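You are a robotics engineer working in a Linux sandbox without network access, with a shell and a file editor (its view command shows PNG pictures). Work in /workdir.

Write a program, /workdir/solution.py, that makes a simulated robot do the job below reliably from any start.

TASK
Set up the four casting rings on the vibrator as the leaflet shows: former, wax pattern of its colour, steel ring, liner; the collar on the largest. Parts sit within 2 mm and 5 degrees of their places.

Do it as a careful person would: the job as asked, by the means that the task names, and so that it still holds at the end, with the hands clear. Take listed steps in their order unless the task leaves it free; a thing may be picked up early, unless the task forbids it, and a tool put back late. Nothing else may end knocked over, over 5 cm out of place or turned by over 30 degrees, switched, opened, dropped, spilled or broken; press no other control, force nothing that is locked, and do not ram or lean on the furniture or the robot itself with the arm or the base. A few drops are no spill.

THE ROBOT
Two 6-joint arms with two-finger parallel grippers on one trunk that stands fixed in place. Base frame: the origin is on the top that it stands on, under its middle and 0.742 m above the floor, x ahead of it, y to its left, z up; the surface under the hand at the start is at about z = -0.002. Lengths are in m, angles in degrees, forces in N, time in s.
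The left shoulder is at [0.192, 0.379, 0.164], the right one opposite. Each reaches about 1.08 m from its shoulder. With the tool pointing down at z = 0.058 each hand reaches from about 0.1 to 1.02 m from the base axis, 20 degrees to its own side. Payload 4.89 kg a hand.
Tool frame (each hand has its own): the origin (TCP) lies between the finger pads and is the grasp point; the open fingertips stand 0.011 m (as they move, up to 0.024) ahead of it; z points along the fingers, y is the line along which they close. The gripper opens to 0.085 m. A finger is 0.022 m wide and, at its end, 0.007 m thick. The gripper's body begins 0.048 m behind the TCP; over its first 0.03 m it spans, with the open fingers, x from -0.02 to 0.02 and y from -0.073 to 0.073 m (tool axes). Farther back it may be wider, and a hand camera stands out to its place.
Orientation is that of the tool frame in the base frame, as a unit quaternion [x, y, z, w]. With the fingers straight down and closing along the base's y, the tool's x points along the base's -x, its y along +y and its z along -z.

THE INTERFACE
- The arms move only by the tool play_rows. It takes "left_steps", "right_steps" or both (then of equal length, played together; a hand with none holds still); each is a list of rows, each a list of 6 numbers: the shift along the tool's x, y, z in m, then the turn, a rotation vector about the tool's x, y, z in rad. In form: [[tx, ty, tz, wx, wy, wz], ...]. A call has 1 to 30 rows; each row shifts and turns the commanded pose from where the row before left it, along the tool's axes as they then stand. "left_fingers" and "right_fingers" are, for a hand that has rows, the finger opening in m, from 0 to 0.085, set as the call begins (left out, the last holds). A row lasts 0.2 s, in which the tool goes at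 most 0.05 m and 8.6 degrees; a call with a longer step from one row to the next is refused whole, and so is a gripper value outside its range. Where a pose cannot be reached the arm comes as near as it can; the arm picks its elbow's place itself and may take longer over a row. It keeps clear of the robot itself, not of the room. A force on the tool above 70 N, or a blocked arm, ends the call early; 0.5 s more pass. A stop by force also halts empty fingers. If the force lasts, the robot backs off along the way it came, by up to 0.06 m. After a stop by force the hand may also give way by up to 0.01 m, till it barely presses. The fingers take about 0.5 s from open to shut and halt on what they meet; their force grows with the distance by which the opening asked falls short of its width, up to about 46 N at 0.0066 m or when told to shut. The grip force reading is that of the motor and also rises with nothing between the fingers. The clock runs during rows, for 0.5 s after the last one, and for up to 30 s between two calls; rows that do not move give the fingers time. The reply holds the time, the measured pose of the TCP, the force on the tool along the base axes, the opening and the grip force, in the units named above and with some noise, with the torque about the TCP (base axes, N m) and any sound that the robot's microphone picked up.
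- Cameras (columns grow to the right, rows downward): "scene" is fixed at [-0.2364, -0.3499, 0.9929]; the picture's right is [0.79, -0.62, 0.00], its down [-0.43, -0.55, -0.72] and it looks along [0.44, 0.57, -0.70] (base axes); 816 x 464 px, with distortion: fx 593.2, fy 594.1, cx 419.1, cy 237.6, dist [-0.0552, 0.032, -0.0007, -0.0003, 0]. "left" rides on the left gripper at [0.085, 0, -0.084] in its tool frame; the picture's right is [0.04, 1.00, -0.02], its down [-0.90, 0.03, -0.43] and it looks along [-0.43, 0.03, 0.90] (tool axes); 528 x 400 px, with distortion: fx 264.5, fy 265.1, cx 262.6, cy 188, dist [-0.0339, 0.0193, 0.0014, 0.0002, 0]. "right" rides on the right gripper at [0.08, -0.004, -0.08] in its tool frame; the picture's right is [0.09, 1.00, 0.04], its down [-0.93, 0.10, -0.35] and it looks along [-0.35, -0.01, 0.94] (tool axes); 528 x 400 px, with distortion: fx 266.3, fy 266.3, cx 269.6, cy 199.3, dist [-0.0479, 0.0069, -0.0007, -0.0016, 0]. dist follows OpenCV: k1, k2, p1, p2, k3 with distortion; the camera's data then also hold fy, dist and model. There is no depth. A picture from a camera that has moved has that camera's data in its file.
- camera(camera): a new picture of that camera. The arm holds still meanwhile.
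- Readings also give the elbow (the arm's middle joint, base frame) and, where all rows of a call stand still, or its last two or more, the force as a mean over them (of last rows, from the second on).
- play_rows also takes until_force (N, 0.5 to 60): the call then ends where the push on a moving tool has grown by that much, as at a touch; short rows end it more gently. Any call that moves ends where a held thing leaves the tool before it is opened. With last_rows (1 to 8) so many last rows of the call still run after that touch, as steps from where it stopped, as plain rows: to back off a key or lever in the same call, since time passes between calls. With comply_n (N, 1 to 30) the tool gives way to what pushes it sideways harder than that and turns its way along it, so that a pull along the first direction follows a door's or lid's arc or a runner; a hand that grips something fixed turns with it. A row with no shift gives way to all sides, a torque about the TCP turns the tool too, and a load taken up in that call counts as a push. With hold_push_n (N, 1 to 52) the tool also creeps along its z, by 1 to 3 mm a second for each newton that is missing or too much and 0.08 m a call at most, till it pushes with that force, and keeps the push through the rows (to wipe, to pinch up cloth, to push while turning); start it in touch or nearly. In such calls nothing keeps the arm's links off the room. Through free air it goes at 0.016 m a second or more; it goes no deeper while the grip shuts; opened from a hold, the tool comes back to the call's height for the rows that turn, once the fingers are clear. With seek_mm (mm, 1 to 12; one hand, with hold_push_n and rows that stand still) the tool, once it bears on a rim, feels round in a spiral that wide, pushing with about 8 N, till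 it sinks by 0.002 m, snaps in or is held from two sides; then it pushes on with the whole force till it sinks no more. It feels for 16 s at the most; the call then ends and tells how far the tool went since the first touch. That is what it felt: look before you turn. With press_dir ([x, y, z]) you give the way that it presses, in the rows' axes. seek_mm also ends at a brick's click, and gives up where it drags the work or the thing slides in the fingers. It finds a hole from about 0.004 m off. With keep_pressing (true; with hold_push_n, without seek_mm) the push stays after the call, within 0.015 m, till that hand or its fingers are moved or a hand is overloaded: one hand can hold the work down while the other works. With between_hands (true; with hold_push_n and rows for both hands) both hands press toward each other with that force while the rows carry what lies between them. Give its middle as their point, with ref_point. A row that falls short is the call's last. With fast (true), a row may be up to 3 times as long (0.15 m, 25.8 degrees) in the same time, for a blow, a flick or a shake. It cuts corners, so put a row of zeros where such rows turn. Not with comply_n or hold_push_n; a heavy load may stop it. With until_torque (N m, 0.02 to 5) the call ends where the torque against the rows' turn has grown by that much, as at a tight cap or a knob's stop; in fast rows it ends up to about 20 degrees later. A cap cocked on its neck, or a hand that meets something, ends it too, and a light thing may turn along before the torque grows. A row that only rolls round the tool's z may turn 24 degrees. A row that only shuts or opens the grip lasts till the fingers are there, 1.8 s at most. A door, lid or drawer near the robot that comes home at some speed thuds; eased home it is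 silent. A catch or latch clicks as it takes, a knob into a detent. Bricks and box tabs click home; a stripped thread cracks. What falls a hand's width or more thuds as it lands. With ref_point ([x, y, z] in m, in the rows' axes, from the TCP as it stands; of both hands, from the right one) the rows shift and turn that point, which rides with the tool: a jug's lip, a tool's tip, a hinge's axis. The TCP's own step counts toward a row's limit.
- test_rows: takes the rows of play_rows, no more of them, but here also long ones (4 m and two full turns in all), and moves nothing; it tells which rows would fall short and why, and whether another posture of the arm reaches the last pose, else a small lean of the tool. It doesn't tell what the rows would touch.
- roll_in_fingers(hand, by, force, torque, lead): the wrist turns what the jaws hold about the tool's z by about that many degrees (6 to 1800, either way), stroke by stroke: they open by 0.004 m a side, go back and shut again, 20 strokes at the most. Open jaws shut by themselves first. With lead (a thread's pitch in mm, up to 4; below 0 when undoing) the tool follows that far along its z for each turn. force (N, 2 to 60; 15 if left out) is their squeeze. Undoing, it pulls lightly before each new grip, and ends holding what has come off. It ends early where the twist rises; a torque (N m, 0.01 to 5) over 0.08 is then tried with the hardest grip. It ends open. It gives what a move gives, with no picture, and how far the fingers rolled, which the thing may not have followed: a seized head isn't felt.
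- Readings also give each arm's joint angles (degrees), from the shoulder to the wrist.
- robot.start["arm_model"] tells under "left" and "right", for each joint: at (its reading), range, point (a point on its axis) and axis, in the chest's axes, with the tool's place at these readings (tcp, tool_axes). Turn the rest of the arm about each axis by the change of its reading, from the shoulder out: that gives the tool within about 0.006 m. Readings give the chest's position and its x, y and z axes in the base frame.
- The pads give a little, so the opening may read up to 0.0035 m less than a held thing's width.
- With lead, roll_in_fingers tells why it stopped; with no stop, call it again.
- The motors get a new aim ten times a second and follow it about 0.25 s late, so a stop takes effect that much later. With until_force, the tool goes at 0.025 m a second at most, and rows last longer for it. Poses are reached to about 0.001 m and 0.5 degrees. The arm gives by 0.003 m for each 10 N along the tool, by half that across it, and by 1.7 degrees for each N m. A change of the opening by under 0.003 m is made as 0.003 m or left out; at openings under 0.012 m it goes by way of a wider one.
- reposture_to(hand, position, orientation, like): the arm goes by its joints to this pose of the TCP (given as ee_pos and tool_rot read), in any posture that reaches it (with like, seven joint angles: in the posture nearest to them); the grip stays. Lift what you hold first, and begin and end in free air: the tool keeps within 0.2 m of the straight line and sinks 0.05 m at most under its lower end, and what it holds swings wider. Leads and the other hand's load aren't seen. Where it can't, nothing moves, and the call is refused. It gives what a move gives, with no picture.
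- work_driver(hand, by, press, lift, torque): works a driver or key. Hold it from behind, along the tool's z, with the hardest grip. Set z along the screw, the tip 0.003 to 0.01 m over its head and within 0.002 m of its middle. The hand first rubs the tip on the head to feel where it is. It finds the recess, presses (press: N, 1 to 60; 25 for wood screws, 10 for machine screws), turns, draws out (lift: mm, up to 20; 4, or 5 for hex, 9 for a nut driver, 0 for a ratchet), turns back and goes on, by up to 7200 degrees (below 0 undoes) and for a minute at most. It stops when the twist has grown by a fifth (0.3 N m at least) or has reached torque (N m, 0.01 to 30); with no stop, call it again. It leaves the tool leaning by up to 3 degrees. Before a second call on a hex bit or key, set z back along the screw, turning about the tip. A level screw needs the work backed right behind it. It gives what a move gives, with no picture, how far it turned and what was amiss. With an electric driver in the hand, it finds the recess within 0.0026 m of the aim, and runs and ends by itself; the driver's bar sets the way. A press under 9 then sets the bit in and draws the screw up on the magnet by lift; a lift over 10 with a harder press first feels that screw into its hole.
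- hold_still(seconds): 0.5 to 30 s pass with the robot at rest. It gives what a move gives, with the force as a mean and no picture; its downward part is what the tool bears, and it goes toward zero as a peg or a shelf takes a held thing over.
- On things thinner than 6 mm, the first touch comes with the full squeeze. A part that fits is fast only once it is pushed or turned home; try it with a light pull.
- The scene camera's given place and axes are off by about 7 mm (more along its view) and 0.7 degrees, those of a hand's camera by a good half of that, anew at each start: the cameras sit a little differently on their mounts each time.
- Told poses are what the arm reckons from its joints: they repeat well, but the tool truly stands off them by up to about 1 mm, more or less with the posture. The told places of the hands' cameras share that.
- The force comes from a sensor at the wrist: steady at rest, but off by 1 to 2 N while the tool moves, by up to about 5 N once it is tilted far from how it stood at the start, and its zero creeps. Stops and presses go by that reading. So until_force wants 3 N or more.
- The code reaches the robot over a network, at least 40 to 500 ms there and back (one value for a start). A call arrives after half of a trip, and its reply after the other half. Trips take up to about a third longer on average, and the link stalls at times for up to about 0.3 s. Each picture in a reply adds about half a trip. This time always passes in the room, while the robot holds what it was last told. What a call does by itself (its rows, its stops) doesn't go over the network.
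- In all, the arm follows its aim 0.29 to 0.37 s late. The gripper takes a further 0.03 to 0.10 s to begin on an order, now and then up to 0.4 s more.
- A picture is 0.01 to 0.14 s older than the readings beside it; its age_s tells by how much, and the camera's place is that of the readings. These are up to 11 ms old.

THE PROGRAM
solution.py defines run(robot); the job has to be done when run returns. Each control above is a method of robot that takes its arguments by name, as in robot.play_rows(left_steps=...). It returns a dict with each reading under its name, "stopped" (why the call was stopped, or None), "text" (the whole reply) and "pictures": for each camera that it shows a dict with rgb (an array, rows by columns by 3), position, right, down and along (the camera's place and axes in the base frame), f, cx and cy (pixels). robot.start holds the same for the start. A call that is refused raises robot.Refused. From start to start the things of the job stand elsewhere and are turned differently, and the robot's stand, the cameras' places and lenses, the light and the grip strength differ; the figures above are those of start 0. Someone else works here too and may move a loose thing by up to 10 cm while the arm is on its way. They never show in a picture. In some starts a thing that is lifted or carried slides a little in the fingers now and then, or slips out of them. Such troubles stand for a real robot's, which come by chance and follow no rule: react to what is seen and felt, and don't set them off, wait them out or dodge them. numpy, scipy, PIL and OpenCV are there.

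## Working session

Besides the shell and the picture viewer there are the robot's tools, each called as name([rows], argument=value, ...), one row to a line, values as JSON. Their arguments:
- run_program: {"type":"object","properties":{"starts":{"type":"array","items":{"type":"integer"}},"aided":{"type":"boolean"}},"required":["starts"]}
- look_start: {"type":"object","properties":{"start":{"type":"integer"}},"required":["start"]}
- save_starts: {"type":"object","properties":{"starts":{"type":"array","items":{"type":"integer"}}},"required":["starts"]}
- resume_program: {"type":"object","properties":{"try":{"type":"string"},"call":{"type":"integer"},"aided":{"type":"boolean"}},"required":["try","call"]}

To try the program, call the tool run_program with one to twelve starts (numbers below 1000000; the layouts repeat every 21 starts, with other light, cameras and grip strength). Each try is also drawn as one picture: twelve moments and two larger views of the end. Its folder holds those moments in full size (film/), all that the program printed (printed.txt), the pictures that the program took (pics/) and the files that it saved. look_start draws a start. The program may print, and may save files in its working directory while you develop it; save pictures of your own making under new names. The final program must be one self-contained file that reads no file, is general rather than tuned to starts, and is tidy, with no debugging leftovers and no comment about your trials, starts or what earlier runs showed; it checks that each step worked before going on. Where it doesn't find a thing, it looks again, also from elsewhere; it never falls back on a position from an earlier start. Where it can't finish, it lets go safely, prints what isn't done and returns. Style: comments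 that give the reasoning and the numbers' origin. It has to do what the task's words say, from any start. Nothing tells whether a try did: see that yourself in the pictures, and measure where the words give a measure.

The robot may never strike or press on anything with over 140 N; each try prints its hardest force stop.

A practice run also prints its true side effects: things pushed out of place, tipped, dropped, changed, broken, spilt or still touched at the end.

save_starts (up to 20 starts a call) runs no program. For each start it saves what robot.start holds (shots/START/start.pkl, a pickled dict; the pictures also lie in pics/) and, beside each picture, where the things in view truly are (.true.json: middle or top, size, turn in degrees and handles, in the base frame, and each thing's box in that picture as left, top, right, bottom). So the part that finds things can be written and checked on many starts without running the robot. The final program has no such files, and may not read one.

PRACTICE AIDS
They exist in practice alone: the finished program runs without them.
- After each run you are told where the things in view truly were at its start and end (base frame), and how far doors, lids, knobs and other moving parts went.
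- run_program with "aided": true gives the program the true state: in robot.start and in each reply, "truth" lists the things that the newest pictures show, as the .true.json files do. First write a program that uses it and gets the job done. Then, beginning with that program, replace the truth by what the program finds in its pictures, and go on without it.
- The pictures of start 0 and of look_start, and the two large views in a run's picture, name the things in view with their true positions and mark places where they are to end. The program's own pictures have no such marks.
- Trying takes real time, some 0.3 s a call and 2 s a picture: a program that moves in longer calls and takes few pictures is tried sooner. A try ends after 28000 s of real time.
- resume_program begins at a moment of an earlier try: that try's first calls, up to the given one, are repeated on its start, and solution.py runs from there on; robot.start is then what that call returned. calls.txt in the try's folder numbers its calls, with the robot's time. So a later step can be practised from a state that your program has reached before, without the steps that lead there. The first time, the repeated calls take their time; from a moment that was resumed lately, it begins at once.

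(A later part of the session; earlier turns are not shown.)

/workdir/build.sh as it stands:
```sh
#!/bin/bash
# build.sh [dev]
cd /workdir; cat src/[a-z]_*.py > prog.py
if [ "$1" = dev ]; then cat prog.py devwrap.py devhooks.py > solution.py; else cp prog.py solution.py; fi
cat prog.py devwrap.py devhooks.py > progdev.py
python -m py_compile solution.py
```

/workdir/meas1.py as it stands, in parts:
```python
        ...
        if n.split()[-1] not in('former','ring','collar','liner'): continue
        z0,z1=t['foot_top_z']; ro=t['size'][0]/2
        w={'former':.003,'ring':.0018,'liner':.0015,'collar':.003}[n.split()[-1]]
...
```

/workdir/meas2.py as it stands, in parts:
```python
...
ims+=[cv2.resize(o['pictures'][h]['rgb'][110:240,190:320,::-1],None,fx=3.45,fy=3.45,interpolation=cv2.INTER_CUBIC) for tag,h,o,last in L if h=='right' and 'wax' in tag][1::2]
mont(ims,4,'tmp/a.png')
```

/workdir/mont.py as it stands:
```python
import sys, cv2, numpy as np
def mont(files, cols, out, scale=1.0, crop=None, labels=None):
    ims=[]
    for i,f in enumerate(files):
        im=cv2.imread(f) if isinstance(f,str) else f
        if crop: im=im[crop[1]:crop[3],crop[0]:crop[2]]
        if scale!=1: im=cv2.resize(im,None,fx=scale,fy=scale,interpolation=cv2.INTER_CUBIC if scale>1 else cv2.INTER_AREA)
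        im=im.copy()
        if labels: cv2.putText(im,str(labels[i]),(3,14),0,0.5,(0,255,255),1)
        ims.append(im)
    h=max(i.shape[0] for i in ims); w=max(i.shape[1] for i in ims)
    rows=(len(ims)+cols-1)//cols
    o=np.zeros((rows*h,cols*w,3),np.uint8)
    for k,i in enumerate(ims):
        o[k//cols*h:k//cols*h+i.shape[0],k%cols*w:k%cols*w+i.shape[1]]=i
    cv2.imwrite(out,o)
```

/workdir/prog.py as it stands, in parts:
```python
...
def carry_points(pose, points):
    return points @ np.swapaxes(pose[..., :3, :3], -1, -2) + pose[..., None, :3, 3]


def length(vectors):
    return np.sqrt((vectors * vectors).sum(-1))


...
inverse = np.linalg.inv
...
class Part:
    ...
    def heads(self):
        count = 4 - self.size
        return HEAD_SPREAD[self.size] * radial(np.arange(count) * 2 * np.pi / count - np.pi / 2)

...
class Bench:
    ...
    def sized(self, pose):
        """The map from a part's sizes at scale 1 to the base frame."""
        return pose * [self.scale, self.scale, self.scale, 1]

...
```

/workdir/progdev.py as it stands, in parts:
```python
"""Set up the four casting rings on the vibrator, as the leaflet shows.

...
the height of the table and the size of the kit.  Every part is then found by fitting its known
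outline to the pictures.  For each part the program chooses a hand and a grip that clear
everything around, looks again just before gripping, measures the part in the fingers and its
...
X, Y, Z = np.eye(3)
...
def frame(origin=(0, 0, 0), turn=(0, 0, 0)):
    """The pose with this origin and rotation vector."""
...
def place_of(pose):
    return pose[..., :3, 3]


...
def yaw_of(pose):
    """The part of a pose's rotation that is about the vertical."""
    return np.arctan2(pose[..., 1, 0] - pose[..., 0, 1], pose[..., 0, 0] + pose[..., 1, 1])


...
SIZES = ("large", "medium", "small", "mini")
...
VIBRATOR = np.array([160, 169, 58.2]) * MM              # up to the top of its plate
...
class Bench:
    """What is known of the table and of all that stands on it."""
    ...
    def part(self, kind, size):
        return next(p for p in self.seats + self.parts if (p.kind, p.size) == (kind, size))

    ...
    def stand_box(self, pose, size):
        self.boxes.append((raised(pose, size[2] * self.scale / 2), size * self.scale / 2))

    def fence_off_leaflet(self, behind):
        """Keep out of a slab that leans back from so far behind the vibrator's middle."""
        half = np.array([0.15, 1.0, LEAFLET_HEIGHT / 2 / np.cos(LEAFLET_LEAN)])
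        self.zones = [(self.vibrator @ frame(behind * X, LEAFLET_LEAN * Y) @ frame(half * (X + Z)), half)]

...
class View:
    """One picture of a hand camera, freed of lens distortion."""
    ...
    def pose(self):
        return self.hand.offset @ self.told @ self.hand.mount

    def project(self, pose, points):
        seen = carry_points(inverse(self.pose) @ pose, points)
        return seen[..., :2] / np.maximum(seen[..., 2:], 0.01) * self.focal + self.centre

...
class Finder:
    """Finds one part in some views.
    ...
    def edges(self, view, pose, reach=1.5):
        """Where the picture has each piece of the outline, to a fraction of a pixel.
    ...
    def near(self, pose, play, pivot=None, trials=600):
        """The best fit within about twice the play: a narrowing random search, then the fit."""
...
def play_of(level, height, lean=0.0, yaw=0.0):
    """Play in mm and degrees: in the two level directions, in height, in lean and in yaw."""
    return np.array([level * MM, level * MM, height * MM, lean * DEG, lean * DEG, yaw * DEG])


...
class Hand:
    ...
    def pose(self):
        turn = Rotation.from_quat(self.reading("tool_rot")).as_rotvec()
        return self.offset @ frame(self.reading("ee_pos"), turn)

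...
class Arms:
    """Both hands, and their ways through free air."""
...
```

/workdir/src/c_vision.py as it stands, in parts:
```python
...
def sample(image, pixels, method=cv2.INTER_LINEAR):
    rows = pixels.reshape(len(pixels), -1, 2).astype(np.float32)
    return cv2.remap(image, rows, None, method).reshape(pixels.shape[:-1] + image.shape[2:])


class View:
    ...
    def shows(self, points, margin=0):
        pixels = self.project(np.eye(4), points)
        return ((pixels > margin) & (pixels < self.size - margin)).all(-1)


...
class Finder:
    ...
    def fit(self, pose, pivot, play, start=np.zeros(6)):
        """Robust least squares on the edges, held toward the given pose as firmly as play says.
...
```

run_program(starts=[1,2,3,4,5,6,8,10,11,13], aided=true)

```text
start 1: the program ran to its end; ended at 169 s after 95 calls; force stops 0; side effects: none; picture: runs/012_start1/film.png
truly, at the start (base frame, m): red rubber former middle [0.419, 0.51, 0.005], turned -93.0 degrees; red wax pattern middle [0.337, 0.58, 0.024], turned -93.0 degrees; large casting ring middle [0.492, 0.304, 0.024], turned -91.0 degrees; large ring liner middle [0.338, 0.183, 0.022], turned -89.0 degrees; blue rubber former middle [0.226, 0.499, 0.005], turned -93.0 degrees; blue wax pattern middle [0.422, 0.573, 0.024], turned -93.0 degrees; medium casting ring middle [0.356, 0.249, 0.022], turned -95.0 degrees; medium ring liner middle [0.408, 0.159, 0.021], turned -79.0 degrees; green rubber former middle [0.494, 0.47, 0.005], turned -86.0 degrees; green wax pattern middle [0.294, 0.582, 0.024], turned -93.0 degrees; small casting ring middle [0.185, 0.343, 0.021], turned -65.0 degrees; small ring liner middle [0.491, 0.222, 0.019], turned -119.0 degrees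; yellow rubber former middle [0.328, 0.515, 0.005], turned -94.0 degrees; yellow wax pattern middle [0.379, 0.577, 0.024], turned -93.0 degrees; mini casting ring middle [0.422, 0.238, 0.019], turned -91.0 degrees; mini ring liner middle [0.212, 0.211, 0.017], turned -93.0 degrees
truly, at the end (base frame, m): red rubber former middle [0.419, 0.51, 0.005], turned -93.0 degrees; red wax pattern middle [0.337, 0.58, 0.024], turned -93.0 degrees; large casting ring middle [0.492, 0.304, 0.024], turned -91.0 degrees; large ring liner middle [0.338, 0.183, 0.022], turned -89.0 degrees; blue rubber former middle [0.226, 0.499, 0.005], turned -93.0 degrees; blue wax pattern middle [0.422, 0.573, 0.024], turned -93.0 degrees; medium casting ring middle [0.356, 0.249, 0.022], turned -95.0 degrees; medium ring liner middle [0.408, 0.159, 0.021], turned -79.0 degrees; green rubber former middle [0.494, 0.47, 0.005], turned -86.0 degrees; green wax pattern middle [0.294, 0.582, 0.024], turned -93.0 degrees; small casting ring middle [0.185, 0.343, 0.021], turned -65.0 degrees; small ring liner middle [0.491, 0.222, 0.019], turned -119.0 degrees; yellow rubber former middle [0.328, 0.515, 0.005], turned -94.0 degrees; yellow wax pattern middle [0.379, 0.577, 0.024], turned -93.0 degrees; mini casting ring middle [0.422, 0.238, 0.019], turned -91.0 degrees; mini ring liner middle [0.212, 0.211, 0.017], turned -93.0 degrees

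start 2: the program ran to its end; ended at 150 s after 95 calls; force stops 0; side effects: none; picture: runs/012_start2/film.png
truly, at the start (base frame, m): red rubber former middle [0.41, 0.484, 0.003], turned -95.0 degrees; large casting ring middle [0.494, 0.294, 0.021], turned -84.0 degrees; large ring liner middle [0.32, 0.149, 0.019], turned -102.0 degrees; blue rubber former middle [0.185, 0.44, 0.003], turned -121.0 degrees; blue wax pattern middle [0.412, 0.547, 0.021], turned -95.0 degrees; medium casting ring middle [0.209, 0.319, 0.019], turned -106.0 degrees; medium ring liner middle [0.385, 0.22, 0.017], turned -79.0 degrees; green rubber former middle [0.499, 0.438, 0.003], turned -116.0 degrees; small casting ring middle [0.262, 0.227, 0.017], turned -107.0 degrees; small ring liner middle [0.424, 0.099, 0.016], turned -104.0 degrees; mini casting ring middle [0.458, 0.197, 0.016], turned -78.0 degrees; mini ring liner middle [0.204, 0.223, 0.014], turned -76.0 degrees; orange overflow collar middle [0.501, 0.518, 0.004], turned 177.0 degrees; gold crown middle [0.368, 0.024, -0.003], turned -95.0 degrees; gold crown middle [0.371, 0.069, -0.003], turned -95.0 degrees; porcelain crown middle [0.364, -0.022, -0.003], turned -95.0 degrees
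truly, at the end (base frame, m): red rubber former middle [0.41, 0.484, 0.003], turned -95.0 degrees; red wax pattern middle [0.33, 0.556, 0.021], turned -95.0 degrees; large casting ring middle [0.494, 0.294, 0.021], turned -84.0 degrees; large ring liner middle [0.32, 0.149, 0.019], turned -102.0 degrees; blue rubber former middle [0.185, 0.44, 0.003], turned -121.0 degrees; blue wax pattern middle [0.412, 0.547, 0.021], turned -95.0 degrees; medium casting ring middle [0.209, 0.319, 0.019], turned -106.0 degrees; medium ring liner middle [0.385, 0.22, 0.017], turned -79.0 degrees; green rubber former middle [0.499, 0.438, 0.003], turned -116.0 degrees; green wax pattern middle [0.289, 0.559, 0.021], turned -95.0 degrees; small casting ring middle [0.262, 0.227, 0.017], turned -107.0 degrees; small ring liner middle [0.424, 0.099, 0.016], turned -104.0 degrees; yellow rubber former middle [0.315, 0.503, 0.003], turned -92.0 degrees; mini casting ring middle [0.458, 0.197, 0.016], turned -78.0 degrees; mini ring liner middle [0.204, 0.223, 0.014], turned -76.0 degrees; orange overflow collar middle [0.501, 0.518, 0.004], turned 177.0 degrees

start 3: the program ran to its end; ended at 156 s after 95 calls; force stops 0; side effects: none; picture: runs/012_start3/film.png
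truly, at the start (base frame, m): red rubber former middle [0.408, 0.465, 0.005], turned -96.0 degrees; red wax pattern middle [0.33, 0.538, 0.023], turned -96.0 degrees; large casting ring middle [0.479, 0.249, 0.022], turned -89.0 degrees; large ring liner middle [0.305, 0.127, 0.021], turned -101.0 degrees; blue rubber former middle [0.223, 0.465, 0.005], turned -106.0 degrees; blue wax pattern middle [0.411, 0.528, 0.023], turned -96.0 degrees; medium casting ring middle [0.307, 0.206, 0.021], turned -94.0 degrees; medium ring liner middle [0.395, 0.094, 0.019], turned -76.0 degrees; green rubber former middle [0.504, 0.445, 0.005], turned -97.0 degrees; green wax pattern middle [0.289, 0.542, 0.023], turned -96.0 degrees; small casting ring middle [0.185, 0.346, 0.019], turned -114.0 degrees; small ring liner middle [0.455, 0.178, 0.018], turned -100.0 degrees; yellow rubber former middle [0.299, 0.466, 0.005], turned -85.0 degrees; yellow wax pattern middle [0.37, 0.534, 0.023], turned -96.0 degrees; mini casting ring middle [0.372, 0.205, 0.018], turned -76.0 degrees; mini ring liner middle [0.176, 0.253, 0.016], turned -76.0 degrees
truly, at the end (base frame, m): red rubber former middle [0.408, 0.465, 0.005], turned -96.0 degrees; red wax pattern middle [0.33, 0.538, 0.023], turned -96.0 degrees; large casting ring middle [0.479, 0.249, 0.022], turned -89.0 degrees; large ring liner middle [0.305, 0.127, 0.021], turned -101.0 degrees; blue rubber former middle [0.223, 0.465, 0.005], turned -106.0 degrees; blue wax pattern middle [0.411, 0.528, 0.023], turned -96.0 degrees; medium casting ring middle [0.307, 0.206, 0.021], turned -94.0 degrees; medium ring liner middle [0.395, 0.094, 0.019], turned -76.0 degrees; green rubber former middle [0.504, 0.445, 0.005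], turned -97.0 degrees; green wax pattern middle [0.289, 0.542, 0.023], turned -96.0 degrees; small casting ring middle [0.185, 0.346, 0.019], turned -114.0 degrees; small ring liner middle [0.455, 0.178, 0.018], turned -100.0 degrees; yellow rubber former middle [0.299, 0.466, 0.005], turned -85.0 degrees; yellow wax pattern middle [0.37, 0.534, 0.023], turned -96.0 degrees; mini casting ring middle [0.372, 0.205, 0.018], turned -76.0 degrees; mini ring liner middle [0.176, 0.253, 0.016], turned -76.0 degrees

start 4: the program ran to its end; ended at 155 s after 95 calls; force stops 0; side effects: none; picture: runs/012_start4/film.png
truly, at the start (base frame, m): red rubber former middle [0.521, 0.406, 0.005], turned -97.0 degrees; red wax pattern middle [0.351, 0.569, 0.022], turned -96.0 degrees; large casting ring middle [0.482, 0.268, 0.021], turned -114.0 degrees; large ring liner middle [0.325, 0.172, 0.02], turned -104.0 degrees; blue rubber former middle [0.244, 0.516, 0.005], turned -89.0 degrees; blue wax pattern middle [0.426, 0.56, 0.022], turned -96.0 degrees; medium casting ring middle [0.337, 0.239, 0.02], turned -94.0 degrees; medium ring liner middle [0.396, 0.244, 0.018], turned -101.0 degrees; green rubber former middle [0.459, 0.479, 0.005], turned -87.0 degrees; green wax pattern middle [0.313, 0.573, 0.022], turned -96.0 degrees; small casting ring middle [0.169, 0.311, 0.018], turned -86.0 degrees; small ring liner middle [0.448, 0.108, 0.017], turned -109.0 degrees; yellow rubber former middle [0.222, 0.435, 0.005], turned -112.0 degrees; yellow wax pattern middle [0.389, 0.565, 0.022], turned -96.0 degrees; mini casting ring middle [0.495, 0.34, 0.017], turned -110.0 degrees; mini ring liner middle [0.283, 0.245, 0.015], turned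 -80.0 degrees
truly, at the end (base frame, m): red rubber former middle [0.521, 0.406, 0.005], turned -97.0 degrees; red wax pattern middle [0.351, 0.569, 0.022], turned -96.0 degrees; large casting ring middle [0.482, 0.268, 0.021], turned -114.0 degrees; large ring liner middle [0.325, 0.172, 0.02], turned -104.0 degrees; blue rubber former middle [0.244, 0.516, 0.005], turned -89.0 degrees; blue wax pattern middle [0.426, 0.56, 0.022], turned -96.0 degrees; medium casting ring middle [0.337, 0.239, 0.02], turned -94.0 degrees; medium ring liner middle [0.396, 0.244, 0.018], turned -101.0 degrees; green rubber former middle [0.459, 0.479, 0.005], turned -87.0 degrees; green wax pattern middle [0.313, 0.573, 0.022], turned -96.0 degrees; small casting ring middle [0.169, 0.311, 0.018], turned -86.0 degrees; small ring liner middle [0.448, 0.108, 0.017], turned -109.0 degrees; yellow rubber former middle [0.222, 0.435, 0.005], turned -112.0 degrees; yellow wax pattern middle [0.389, 0.565, 0.022], turned -96.0 degrees; mini casting ring middle [0.495, 0.34, 0.017], turned -110.0 degrees; mini ring liner middle [0.283, 0.245, 0.015], turned -80.0 degrees

start 5: the program ran to its end; ended at 147 s after 95 calls; force stops 0; side effects: none; picture: runs/012_start5/film.png
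truly, at the start (base frame, m): red wax pattern middle [0.324, 0.451, 0.021], turned -97.0 degrees; large casting ring middle [0.456, 0.129, 0.02], turned -113.0 degrees; large ring liner middle [0.294, 0.054, 0.019], turned -91.0 degrees; blue rubber former middle [0.172, 0.386, 0.002], turned -105.0 degrees; blue wax pattern middle [0.405, 0.439, 0.021], turned -97.0 degrees; medium casting ring middle [0.3, 0.122, 0.019], turned -102.0 degrees; medium ring liner middle [0.368, 0.022, 0.017], turned -79.0 degrees; green rubber former middle [0.494, 0.359, 0.002], turned -93.0 degrees; green wax pattern middle [0.283, 0.456, 0.021], turned -97.0 degrees; small casting ring middle [0.136, 0.216, 0.017], turned -121.0 degrees; small ring liner middle [0.45, 0.059, 0.016], turned -84.0 degrees; yellow rubber former middle [0.257, 0.383, 0.002], turned -85.0 degrees; yellow wax pattern middle [0.365, 0.446, 0.021], turned -97.0 degrees; mini casting ring middle [0.444, 0.219, 0.016], turned -86.0 degrees; mini ring liner middle [0.176, 0.141, 0.014], turned -61.0 degrees; orange overflow collar middle [0.49, 0.435, 0.004], turned 179.0 degrees
truly, at the end (base frame, m): red rubber former middle [0.401, 0.376, 0.002], turned -97.0 degrees; red wax pattern middle [0.324, 0.451, 0.021], turned -97.0 degrees; large casting ring middle [0.456, 0.129, 0.02], turned -113.0 degrees; large ring liner middle [0.294, 0.054, 0.019], turned -91.0 degrees; blue wax pattern middle [0.405, 0.439, 0.021], turned -97.0 degrees; medium casting ring middle [0.3, 0.122, 0.019], turned -102.0 degrees; medium ring liner middle [0.368, 0.022, 0.017], turned -79.0 degrees; green rubber former middle [0.494, 0.359, 0.002], turned -93.0 degrees; green wax pattern middle [0.283, 0.456, 0.021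], turned -97.0 degrees; small casting ring middle [0.136, 0.216, 0.017], turned -121.0 degrees; small ring liner middle [0.45, 0.059, 0.016], turned -84.0 degrees; yellow rubber former middle [0.257, 0.383, 0.002], turned -85.0 degrees; yellow wax pattern middle [0.365, 0.446, 0.021], turned -97.0 degrees; mini casting ring middle [0.444, 0.219, 0.016], turned -86.0 degrees; mini ring liner middle [0.176, 0.141, 0.014], turned -61.0 degrees; orange overflow collar middle [0.49, 0.435, 0.004], turned 179.0 degrees

start 6: the program ran to its end; ended at 152 s after 95 calls; force stops 0; side effects: none; picture: runs/012_start6/film.png
truly, at the start (base frame, m): red rubber former middle [0.407, 0.493, 0.004], turned -93.0 degrees; red wax pattern middle [0.325, 0.562, 0.022], turned -93.0 degrees; large casting ring middle [0.492, 0.316, 0.021], turned -97.0 degrees; large ring liner middle [0.254, 0.228, 0.02], turned -65.0 degrees; blue rubber former middle [0.209, 0.443, 0.004], turned -81.0 degrees; blue wax pattern middle [0.405, 0.557, 0.022], turned -93.0 degrees; medium casting ring middle [0.349, 0.223, 0.02], turned -84.0 degrees; medium ring liner middle [0.32, 0.148, 0.018], turned -113.0 degrees; green rubber former middle [0.482, 0.396, 0.004], turned -96.0 degrees; green wax pattern middle [0.286, 0.564, 0.022], turned -93.0 degrees; small casting ring middle [0.153, 0.347, 0.018], turned -95.0 degrees; small ring liner middle [0.486, 0.195, 0.017], turned -66.0 degrees; yellow rubber former middle [0.341, 0.482, 0.004], turned -92.0 degrees; yellow wax pattern middle [0.365, 0.56, 0.022], turned -93.0 degrees; mini casting ring middle [0.426, 0.209, 0.017], turned -93.0 degrees; mini ring liner middle [0.198, 0.153, 0.015], turned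 -83.0 degrees
truly, at the end (base frame, m): red rubber former middle [0.407, 0.493, 0.004], turned -93.0 degrees; red wax pattern middle [0.325, 0.562, 0.022], turned -93.0 degrees; large casting ring middle [0.492, 0.316, 0.021], turned -97.0 degrees; large ring liner middle [0.254, 0.228, 0.02], turned -65.0 degrees; blue rubber former middle [0.209, 0.443, 0.004], turned -81.0 degrees; blue wax pattern middle [0.405, 0.557, 0.022], turned -93.0 degrees; medium casting ring middle [0.349, 0.223, 0.02], turned -84.0 degrees; medium ring liner middle [0.32, 0.148, 0.018], turned -113.0 degrees; green rubber former middle [0.482, 0.396, 0.004], turned -96.0 degrees; green wax pattern middle [0.286, 0.564, 0.022], turned -93.0 degrees; small casting ring middle [0.153, 0.347, 0.018], turned -95.0 degrees; small ring liner middle [0.486, 0.195, 0.017], turned -66.0 degrees; yellow rubber former middle [0.341, 0.482, 0.004], turned -92.0 degrees; yellow wax pattern middle [0.365, 0.56, 0.022], turned -93.0 degrees; mini casting ring middle [0.426, 0.209, 0.017], turned -93.0 degrees; orange overflow collar middle [0.479, 0.504, 0.005], turned 164.0 degrees

start 8: the program ran to its end; ended at 169 s after 95 calls; force stops 0; side effects: none; picture: runs/012_start8/film.png
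truly, at the start (base frame, m): red rubber former middle [0.408, 0.465, 0.004], turned -97.0 degrees; red wax pattern middle [0.33, 0.539, 0.023], turned -97.0 degrees; large casting ring middle [0.449, 0.194, 0.023], turned -97.0 degrees; large ring liner middle [0.275, 0.208, 0.021], turned -96.0 degrees; blue wax pattern middle [0.414, 0.528, 0.023], turned -97.0 degrees; medium casting ring middle [0.2, 0.294, 0.021], turned -82.0 degrees; medium ring liner middle [0.34, 0.131, 0.019], turned -120.0 degrees; green rubber former middle [0.483, 0.407, 0.004], turned -85.0 degrees; small casting ring middle [0.179, 0.227, 0.019], turned -105.0 degrees; small ring liner middle [0.459, 0.127, 0.018], turned -96.0 degrees; yellow rubber former middle [0.338, 0.464, 0.004], turned -102.0 degrees; yellow wax pattern middle [0.372, 0.534, 0.023], turned -97.0 degrees; mini casting ring middle [0.357, 0.195, 0.018], turned -123.0 degrees; mini ring liner middle [0.161, 0.14, 0.016], turned -128.0 degrees; orange overflow collar middle [0.492, 0.517, 0.006], turned 172.0 degrees; gold crown middle [0.356, 0.051, -0.002], turned -97.0 degrees
truly, at the end (base frame, m): red rubber former middle [0.408, 0.465, 0.004], turned -97.0 degrees; red wax pattern middle [0.33, 0.539, 0.023], turned -97.0 degrees; large casting ring middle [0.449, 0.194, 0.023], turned -97.0 degrees; large ring liner middle [0.275, 0.208, 0.021], turned -96.0 degrees; blue rubber former middle [0.202, 0.495, 0.004], turned -82.0 degrees; blue wax pattern middle [0.414, 0.528, 0.023], turned -97.0 degrees; medium casting ring middle [0.2, 0.294, 0.021], turned -82.0 degrees; medium ring liner middle [0.34, 0.131, 0.019], turned -120.0 degrees; green rubber former middle [0.483, 0.407, 0.004], turned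 -85.0 degrees; green wax pattern middle [0.289, 0.544, 0.023], turned -97.0 degrees; small casting ring middle [0.179, 0.227, 0.019], turned -105.0 degrees; small ring liner middle [0.459, 0.127, 0.018], turned -96.0 degrees; yellow rubber former middle [0.338, 0.464, 0.004], turned -102.0 degrees; yellow wax pattern middle [0.372, 0.534, 0.023], turned -97.0 degrees; mini casting ring middle [0.357, 0.195, 0.018], turned -123.0 degrees; mini ring liner middle [0.161, 0.14, 0.016], turned -128.0 degrees

start 10: the program ran to its end; ended at 155 s after 95 calls; force stops 0; side effects: none; picture: runs/012_start10/film.png
truly, at the start (base frame, m): red rubber former middle [0.512, 0.394, 0.006], turned -73.0 degrees; red wax pattern middle [0.364, 0.552, 0.023], turned -98.0 degrees; large casting ring middle [0.487, 0.25, 0.022], turned -89.0 degrees; large ring liner middle [0.338, 0.132, 0.021], turned -105.0 degrees; blue rubber former middle [0.225, 0.496, 0.006], turned -119.0 degrees; blue wax pattern middle [0.438, 0.54, 0.023], turned -98.0 degrees; medium casting ring middle [0.347, 0.23, 0.021], turned -126.0 degrees; medium ring liner middle [0.424, 0.16, 0.019], turned -87.0 degrees; green rubber former middle [0.518, 0.465, 0.006], turned -98.0 degrees; green wax pattern middle [0.328, 0.556, 0.023], turned -98.0 degrees; small casting ring middle [0.188, 0.252, 0.019], turned -87.0 degrees; small ring liner middle [0.499, 0.137, 0.018], turned -135.0 degrees; yellow rubber former middle [0.228, 0.39, 0.006], turned -66.0 degrees; yellow wax pattern middle [0.401, 0.547, 0.023], turned -98.0 degrees; mini casting ring middle [0.473, 0.331, 0.018], turned -119.0 degrees; orange overflow collar middle [0.546, 0.535, 0.007], turned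 175.0 degrees
truly, at the end (base frame, m): red rubber former middle [0.512, 0.394, 0.006], turned -73.0 degrees; red wax pattern middle [0.364, 0.552, 0.023], turned -98.0 degrees; large casting ring middle [0.487, 0.25, 0.022], turned -89.0 degrees; large ring liner middle [0.338, 0.132, 0.021], turned -105.0 degrees; blue rubber former middle [0.225, 0.496, 0.006], turned -119.0 degrees; blue wax pattern middle [0.438, 0.54, 0.023], turned -98.0 degrees; medium casting ring middle [0.347, 0.23, 0.021], turned -126.0 degrees; medium ring liner middle [0.424, 0.16, 0.019], turned -87.0 degrees; green rubber former middle [0.518, 0.465, 0.006], turned -98.0 degrees; green wax pattern middle [0.328, 0.556, 0.023], turned -98.0 degrees; small casting ring middle [0.188, 0.252, 0.019], turned -87.0 degrees; small ring liner middle [0.499, 0.137, 0.018], turned -135.0 degrees; yellow rubber former middle [0.228, 0.39, 0.006], turned -66.0 degrees; yellow wax pattern middle [0.401, 0.547, 0.023], turned -98.0 degrees; mini casting ring middle [0.473, 0.331, 0.018], turned -119.0 degrees; orange overflow collar middle [0.546, 0.535, 0.007], turned 175.0 degrees

start 11: the program ran to its end; ended at 145 s after 96 calls; force stops 0; side effects: none; picture: runs/012_start11/film.png
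truly, at the start (base frame, m): red rubber former middle [0.394, 0.522, 0.008], turned -92.0 degrees; red wax pattern middle [0.312, 0.591, 0.027], turned -92.0 degrees; large casting ring middle [0.459, 0.308, 0.026], turned -77.0 degrees; large ring liner middle [0.323, 0.174, 0.025], turned -99.0 degrees; blue rubber former middle [0.199, 0.468, 0.008], turned -80.0 degrees; blue wax pattern middle [0.393, 0.586, 0.027], turned -92.0 degrees; medium casting ring middle [0.32, 0.258, 0.025], turned -98.0 degrees; medium ring liner middle [0.399, 0.196, 0.023], turned -99.0 degrees; green rubber former middle [0.461, 0.432, 0.008], turned -88.0 degrees; green wax pattern middle [0.271, 0.593, 0.027], turned -92.0 degrees; small casting ring middle [0.186, 0.367, 0.023], turned -117.0 degrees; small ring liner middle [0.443, 0.127, 0.022], turned -114.0 degrees; yellow rubber former middle [0.294, 0.537, 0.008], turned -89.0 degrees; yellow wax pattern middle [0.352, 0.589, 0.027], turned -92.0 degrees; mini casting ring middle [0.388, 0.258, 0.022], turned -101.0 degrees; mini ring liner middle [0.234, 0.256, 0.02], turned -70.0 degrees
truly, at the end (base frame, m): red rubber former middle [0.394, 0.522, 0.008], turned -92.0 degrees; red wax pattern middle [0.312, 0.591, 0.027], turned -92.0 degrees; large casting ring middle [0.459, 0.308, 0.026], turned -77.0 degrees; large ring liner middle [0.323, 0.174, 0.025], turned -99.0 degrees; blue rubber former middle [0.199, 0.468, 0.008], turned -80.0 degrees; blue wax pattern middle [0.393, 0.586, 0.027], turned -92.0 degrees; medium casting ring middle [0.32, 0.258, 0.025], turned -98.0 degrees; medium ring liner middle [0.399, 0.196, 0.023], turned -99.0 degrees; green rubber former middle [0.461, 0.432, 0.008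], turned -88.0 degrees; green wax pattern middle [0.271, 0.593, 0.027], turned -92.0 degrees; small casting ring middle [0.186, 0.367, 0.023], turned -117.0 degrees; small ring liner middle [0.443, 0.127, 0.022], turned -114.0 degrees; yellow rubber former middle [0.294, 0.537, 0.008], turned -89.0 degrees; yellow wax pattern middle [0.352, 0.589, 0.027], turned -92.0 degrees; mini casting ring middle [0.388, 0.258, 0.022], turned -101.0 degrees; mini ring liner middle [0.234, 0.256, 0.02], turned -70.0 degrees

start 13: the program ran to its end; ended at 146 s after 95 calls; force stops 0; side effects: none; picture: runs/012_start13/film.png
truly, at the start (base frame, m): red rubber former middle [0.497, 0.352, 0.004], turned -89.0 degrees; red wax pattern middle [0.365, 0.556, 0.021], turned -97.0 degrees; large casting ring middle [0.499, 0.264, 0.02], turned -97.0 degrees; large ring liner middle [0.248, 0.24, 0.019], turned -111.0 degrees; blue rubber former middle [0.262, 0.511, 0.004], turned -83.0 degrees; blue wax pattern middle [0.438, 0.546, 0.021], turned -97.0 degrees; medium casting ring middle [0.232, 0.354, 0.019], turned -84.0 degrees; medium ring liner middle [0.393, 0.163, 0.017], turned -103.0 degrees; green rubber former middle [0.493, 0.467, 0.004], turned -81.0 degrees; green wax pattern middle [0.328, 0.56, 0.021], turned -97.0 degrees; small casting ring middle [0.311, 0.222, 0.017], turned -116.0 degrees; small ring liner middle [0.512, 0.113, 0.016], turned -83.0 degrees; yellow rubber former middle [0.367, 0.497, 0.004], turned -120.0 degrees; yellow wax pattern middle [0.401, 0.552, 0.021], turned -97.0 degrees; mini casting ring middle [0.405, 0.213, 0.016], turned -97.0 degrees; orange overflow collar middle [0.546, 0.533, 0.005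], turned 172.0 degrees
truly, at the end (base frame, m): red rubber former middle [0.497, 0.352, 0.004], turned -89.0 degrees; red wax pattern middle [0.365, 0.556, 0.021], turned -97.0 degrees; large casting ring middle [0.499, 0.264, 0.02], turned -97.0 degrees; large ring liner middle [0.248, 0.24, 0.019], turned -111.0 degrees; blue rubber former middle [0.262, 0.511, 0.004], turned -83.0 degrees; blue wax pattern middle [0.438, 0.546, 0.021], turned -97.0 degrees; medium casting ring middle [0.232, 0.354, 0.019], turned -84.0 degrees; medium ring liner middle [0.393, 0.163, 0.017], turned -103.0 degrees; green rubber former middle [0.493, 0.467, 0.004], turned -81.0 degrees; green wax pattern middle [0.328, 0.56, 0.021], turned -97.0 degrees; small casting ring middle [0.311, 0.222, 0.017], turned -116.0 degrees; small ring liner middle [0.512, 0.113, 0.016], turned -83.0 degrees; yellow rubber former middle [0.367, 0.497, 0.004], turned -120.0 degrees; yellow wax pattern middle [0.401, 0.552, 0.021], turned -97.0 degrees; mini casting ring middle [0.405, 0.213, 0.016], turned -97.0 degrees; orange overflow collar middle [0.546, 0.533, 0.005], turned 172.0 degrees
```

```bash
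cd /workdir; grep -H "cal\|None\|real\|Error\|test_rows\|Setback" runs/012_*/out.txt | cut -c10-200
```

```text
start1/out.txt:cal [0.85 1.63 3.41] [-3.58 -8.21  5.9 ] 1.0683598686654387 -0.004487081146701118 [ 0.36  0.38 -0.  ] -3.3649631959488255
start1/out.txt:cal True [  4.45   0.15 -10.16] [-0.3  -4.22 -3.26] [-0.33 -1.09  0.11]
start1/out.txt:real 183 cpu 28 calls 95 views 22
start10/out.txt:cal [ 1.91 -0.38 -5.62] [ 2.57 -2.01  5.22] 0.9213523254661987 -0.0020809737834979296 [ 0.37  0.35 -0.  ] -7.63093013213573
start10/out.txt:cal True [ 2.11  0.45 -2.26] [-8.15  4.8   0.34] [ 0.17 -0.14  0.31]
start10/out.txt:real 178 cpu 31 calls 95 views 22
start11/out.txt:cal [1.27 6.21 1.85] [-2.72  0.1   3.89] 1.0184275639835803 -0.001138229780177356 [ 0.33  0.39 -0.  ] -2.5361404593850208
start11/out.txt:cal True [-5.23  0.23  1.79] [-3.47 -1.87 -4.73] [-0.46 -0.21 -0.45]
start11/out.txt:real 163 cpu 25 calls 96 views 22
start13/out.txt:cal [-3.31  1.77 -0.02] [-0.21 -8.29  8.17] 0.9200234796398276 -0.004781375729818755 [ 0.37  0.35 -0.  ] -6.717871912374273
start13/out.txt:cal True [-0.4   0.91 -0.52] [1.89 3.73 6.62] [ 0.99 -0.66 -0.84]
start13/out.txt:real 160 cpu 25 calls 95 views 22
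start2/out.txt:cal [-1.12 -0.18 -2.98] [-10.03  -4.03   2.1 ] 1.023342166048727 -0.006922791864142305 [ 0.34  0.35 -0.01] -4.639286833231025
start2/out.txt:cal True [ 0.34 -3.9  -0.87] [-0.7  -6.4   4.14] [ 0.    0.57 -0.08]
start2/out.txt:small green pattern None
start2/out.txt:real 170 cpu 27 calls 95 views 22
start3/out.txt:cal [ 1.98  1.27 -1.22] [-5.38 -3.8  -3.97] 1.0165993473372956 -0.0048626722330461225 [ 0.34  0.34 -0.  ] -5.817785907407455
start3/out.txt:cal True [-0.54 -0.32 -2.11] [-11.74   1.17  -3.39] [0.3  0.1  0.19]
start3/out.txt:small green pattern None
start3/out.txt:real 176 cpu 29 calls 95 views 22
start4/out.txt:cal [-1.27 -0.65  2.67] [-8.49  5.68 -0.56] 0.938483428001465 -0.004196762699389494 [ 0.36  0.37 -0.  ] -5.812414979717583
start4/out.txt:cal True [-2.93 -4.14 -2.11] [-11.31   5.01   0.57] [-0.06 -0.24 -0.28]
start4/out.txt:small green pattern None
start4/out.txt:real 163 cpu 26 calls 95 views 22
start5/out.txt:cal [-4.31  3.71 -8.66] [ 1.2   1.16 -3.94] 1.0187897422027223 -0.00678802927164024 [ 0.33  0.25 -0.01] -6.891645919110948
start5/out.txt:cal True [ 0.76 -2.71  8.1 ] [ 2.87  0.58 -2.36] [-0.3   0.08  0.73]
start5/out.txt:small green former None
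start5/out.txt:real 152 cpu 26 calls 95 views 22
start6/out.txt:cal [ 0.12  3.42 -2.25] [ 0.73  3.38 -2.87] 0.9882630442825029 -0.004911844325583951 [ 0.35  0.36 -0.  ] -2.5983515083336317
start6/out.txt:cal True [ 3.45 -0.88 -1.25] [-0.13  1.64 -3.58] [-0.45  0.43 -0.1 ]
start6/out.txt:small green former None
start6/out.txt:real 160 cpu 25 calls 95 views 22
start8/out.txt:cal [ 1.55 -0.08  1.53] [ 5.21 -0.26  1.35] 1.0489171592237085 -0.005520349661070645 [ 0.34  0.34 -0.01] -6.5149389551885
start8/out.txt:cal True [-0.88 -3.17 -0.65] [-7.44 -0.78 -1.54] [-1.22  0.1  -0.32]
start8/out.txt:small green former None
start8/out.txt:small green pattern None
start8/out.txt:real 174 cpu 27 calls 95 views 22
```

```bash
cd /workdir
cat > lib.py <<'EOF'
from progdev import *
import pickle,time,sys,glob
from mont import mont
class FakeRobot:
    def __init__(s,start): s.start=start
def load(run,poses=True):
    D=pickle.load(open(f'runs/{run}/log.pkl','rb')); b=Bench(); arms=Arms(FakeRobot(D['start']),b); H={h.name:h for h in arms.hands}
    for n,(m,o) in D['hands'].items(): H[n].mount,H[n].offset,H[n].calibrated=m,o,True
    B=D['bench']; b.scale,b.table,b.vibrator=B['scale'],B['table'],B['vibrator']; b.stand_box(b.vibrator,VIBRATOR); b.fence_off_leaflet(.15)
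    for p in b.seats+(b.parts if poses else []): p.pose=B['poses'][p.name]
    shots=[]; last=D['start']
    for i,(n,kw,o) in enumerate(D['calls']):
        if n=='camera': shots.append((i,kw['camera'],o,last))
        elif n!='test_rows' and isinstance(o,dict): last=o
    def view(k):
        i,h,o,last=shots[k]; H[h].link.readings=last; v=View(o['pictures'][h],H[h]); v.tool=H[h].pose; v.truth={t['name']:t for t in o.get('truth',[])}; return v
    D['shots']=shots
    return D,b,arms,view
def tname(p):
    return {'former':f'{p.colour} rubber former','pattern':f'{p.colour} wax pattern','ring':f'{SIZES[p.size]} casting ring','liner':f'{SIZES[p.size]} ring liner','collar':'orange overflow collar'}.get(p.kind)
def draw(F,v,pose,half=40,size=240,label=''):
    e=F.edges(v,pose); c=v.project(pose@F.shape,F.part.height*.6*Z[None])[0].round(); k=size/(2*half)
    M=np.array([[k,0,size/2-k*c[0]],[0,k,size/2-k*c[1]]])
    im=cv2.warpAffine(v.rgb[...,::-1].copy(),M,(size,size),flags=cv2.INTER_CUBIC).clip(0,255).astype(np.uint8)
    if e:
        m=v.project(pose@F.shape,e.points); r=((m-e.pixels)*e.normals).sum(1)
        for q,d,x in zip(m,e.doubt,r):
            cv2.circle(im,tuple(np.int32(np.round(M@[*q,1]))),1,(0,0,0) if np.isinf(d) else (255,255,255) if abs(x)<.6 else (255,0,255),-1)
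    cv2.putText(im,label,(3,14),0,.45,(0,255,255),1)
    return im
EOF
cat > t2.py <<'EOF'
from lib import *
ims=[]
for st,names in ((8,['small green former','small green pattern','large steel ring']),(5,['small green former']),(3,['small green pattern'])):
    D,b,arms,view=load(f'012_start{st}'); V=[view(k) for k in range(8,15)]
    for p in b.parts:
        if p.name not in names: continue
        t=D['truth'][tname(p)]; pose=frame([*t['centre'][:2],t['foot_top_z'][0]],yaw_of(b.vibrator)*Z)
        F=Finder(b,p,V); s=F.near(pose,play_of(1,.5,0,5)); print(st,p.name,s.match,(place_of(s.pose)-place_of(pose))*1000)
        row=[]
        for v in V:
            if F.edges(v,s.pose) and len(row)<5:
                row.append(draw(F,v,s.pose,22 if p.kind=='pattern' else 40,220,f'{Finder(b,p,[v]).near(s.pose,play_of(.5,.3),trials=30).match:.2f}'))
        ims+=row+[row[0]*0]*(5-len(row))
mont(ims,5,'tmp/a.png')
EOF
python t2.py
```

```text
8 small green former 0.7558004995216169 [0.08 0.11 0.47]
8 small green pattern 0.63265159513575 [-0.51 -0.35  0.99]
8 large steel ring 0.9045275365199763 [-0.18  0.22  0.56]
5 small green former 0.5852476965279192 [-0.25  0.18 -0.57]
3 small green pattern 0.6965962330245475 [ 0.17 -0.07  0.32]
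```

View /workdir/tmp/a.png

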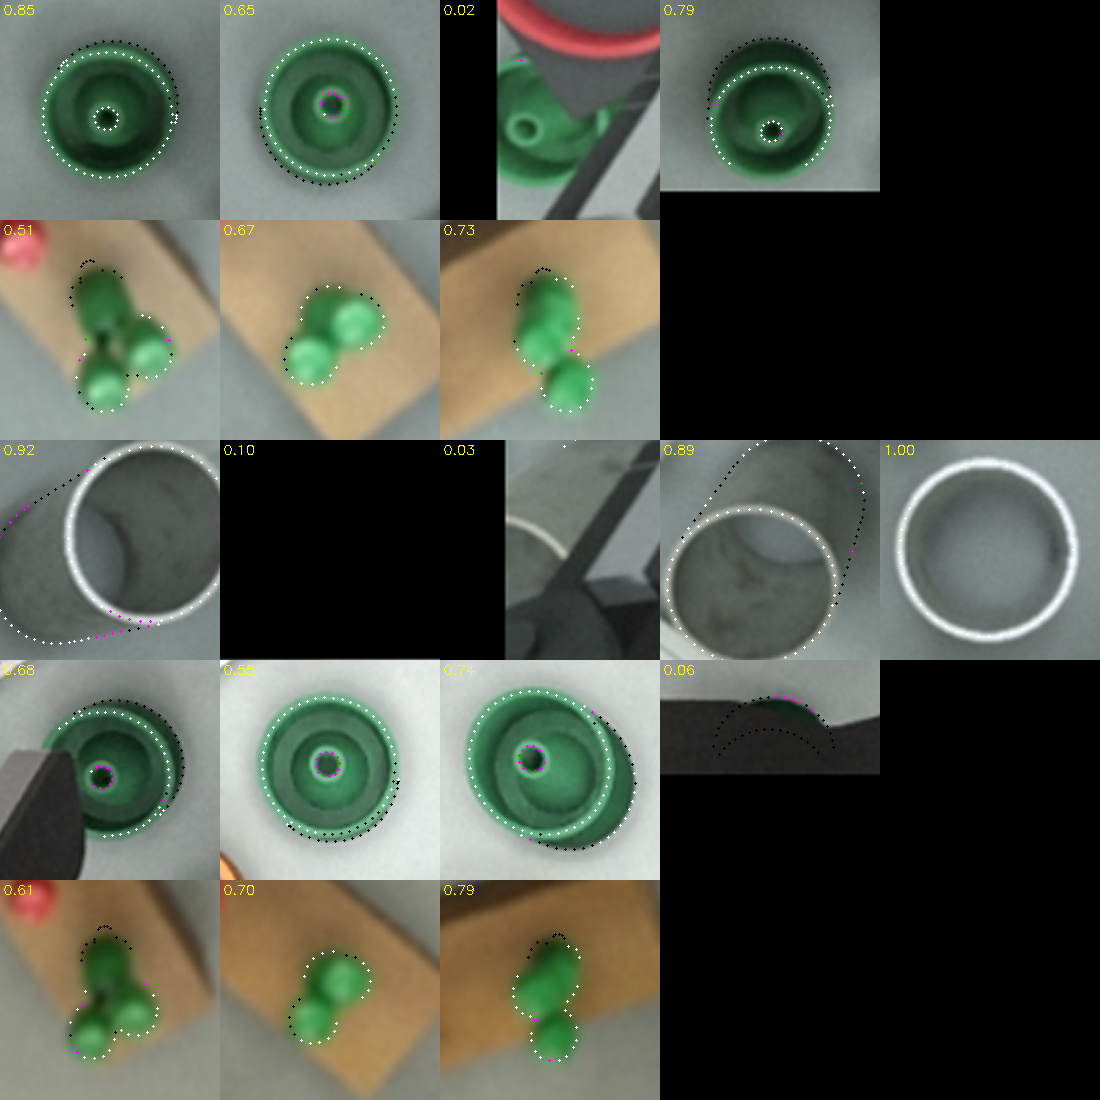

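```bash
cd /workdir && cat > t3.py <<'EOF'
from lib import *
from collections import defaultdict
R=defaultdict(list); C=defaultdict(list); ims=[]; SE=[]
for run in sorted(glob.glob('runs/012_*')):
    D,b,arms,view=load(run[5:]); V=[view(k) for k in range(1,22)]
    SE.append([place_of(inverse(b.sized(b.vibrator))@s.pose)[:2]*1000 for s in b.seats])
    if len(ims)<6:
        v=V[10 if len(ims)%2 else 16]; im=v.rgb[...,::-1].astype(np.uint8).copy(); im[cv2.morphologyEx(v.free,cv2.MORPH_GRADIENT,np.ones((2,2)))>0]=(0,0,255); ims.append(im)
    for p in b.parts+b.seats:
        if p.pose is None:
            t=D['truth'][tname(p)]; p.pose=frame([*t['centre'][:2],t['foot_top_z'][0]],yaw_of(b.vibrator)*Z)
        for VV in (V[:14],V[14:]):
            F=Finder(b,p,VV); s=F.fit(p.pose,p.pose,play_of(1,.1,0,5)); cc=[]
            for v in VV:
                if not v.shows(place_of(p.pose)[None],40)[0]: continue
                e=F.edges(v,s.pose,2.5)
                if not e or e.share.sum()<.7: continue
                m=v.project(s.pose@F.shape,e.points); r=((e.pixels-m)*e.normals).sum(1)
                dist=carry_points(inverse(v.pose)@s.pose,e.points)[:,2]; r=r*dist/v.focal[0]*1000
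                z=e.points[:,2]; rad=length(e.points[:,:2])
                cls=np.where(z<1e-5,'foot',np.where(abs(z-p.height)<1e-5,'rim',np.where(z>p.height,'socket','side')))
                if p.kind=='pattern': cls=np.where(rad<.0026,'peg',np.where(z<.02,'hub',np.where(z<.026,'headlow',np.where(z<.03,'headmid','headtop'))))
                for c,x,d in zip(cls,r,e.doubt):
                    if np.isfinite(d): R[p.kind,p.size if c=='rim' else -1,str(c)].append(x)
                q=m[cls=='rim'] if p.kind!='pattern' else v.project(s.pose@F.shape,p.heads()+.028*Z)
                if len(q): cc.append(sample(v.hsv,q,cv2.INTER_NEAREST))
            if cc:
                cc=np.concatenate(cc); cc[:,0]=(cc[:,0]+60)%360-60; C[p.kind,p.colour].append(np.median(cc,0)*[1,100,1])
print(' | '.join(f'{k[0]}{k[1] if k[1]>=0 else ""} {k[2]} {np.median(x):.2f}±{np.std(x):.2f}' for k,x in sorted(R.items())))
for k,x in sorted(C.items(),key=lambda a:a[0][::-1]): print(k,np.percentile(x,[2,50,98],0).T.round().astype(int).tolist())
print(np.mean(SE,0).ravel(),np.std(SE,0).ravel())
mont(ims,3,'tmp/a.png',scale=.75)
EOF
python t3.py
```

```text
collar foot -0.00±0.36 | collar side -0.00±0.37 | collar0 rim 0.03±0.33 | former foot -0.36±0.35 | former side -0.01±0.48 | former socket 0.63±0.41 | former0 rim 0.11±0.32 | former1 rim 0.00±0.38 | former2 rim -0.00±0.33 | former3 rim -0.00±0.25 | liner foot 0.27±0.82 | liner side -0.06±0.69 | liner0 rim 0.00±0.23 | liner1 rim 0.00±0.26 | liner2 rim 0.00±0.36 | liner3 rim -0.00±0.25 | pattern headlow -0.00±0.52 | pattern headmid 0.01±0.46 | pattern headtop 0.13±0.51 | pattern hub -0.11±0.48 | pattern peg -0.14±1.10 | ring foot 0.34±0.47 | ring side -0.17±0.58 | ring0 rim 0.00±0.47 | ring1 rim 0.00±0.38 | ring2 rim -0.00±0.43 | ring3 rim -0.00±0.40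 | seat foot -0.71±0.54 | seat side 0.09±0.18 | seat0 rim -0.00±0.16 | seat1 rim -0.00±0.17 | seat2 rim -0.00±0.15 | seat3 rim -0.00±0.16
('former', 'blue') [[216, 219, 222], [40, 49, 56], [116, 150, 181]]
('pattern', 'blue') [[215, 217, 221], [54, 65, 71], [144, 185, 229]]
('seat', 'blue') [[215, 218, 222], [49, 54, 61], [129, 159, 206]]
('former', 'green') [[135, 141, 148], [35, 38, 42], [102, 126, 166]]
('pattern', 'green') [[133, 140, 147], [48, 56, 63], [119, 154, 203]]
('seat', 'green') [[134, 141, 148], [37, 40, 47], [100, 127, 162]]
('collar', 'orange') [[21, 24, 29], [53, 59, 68], [174, 213, 256]]
('former', 'red') [[-5, -1, 6], [48, 54, 63], [133, 168, 198]]
('pattern', 'red') [[-5, 0, 7], [58, 64, 75], [183, 206, 258]]
('seat', 'red') [[-6, -1, 6], [52, 57, 64], [147, 177, 216]]
('ring', 'steel') [[-11, 23, 118], [2, 4, 7], [73, 142, 213]]
('liner', 'white') [[-22, 19, 250], [2, 4, 11], [158, 209, 271]]
('former', 'yellow') [[40, 42, 45], [54, 61, 71], [151, 203, 248]]
('pattern', 'yellow') [[44, 45, 52], [53, 69, 86], [195, 228, 261]]
('seat', 'yellow') [[41, 42, 46], [61, 66, 77], [163, 197, 261]]
[ 40.18  42.17  40.16 -42.15 -40.17  42.16 -40.17 -42.18] [0.02 0.02 0.02 0.03 0.02 0.03 0.03 0.03]
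```

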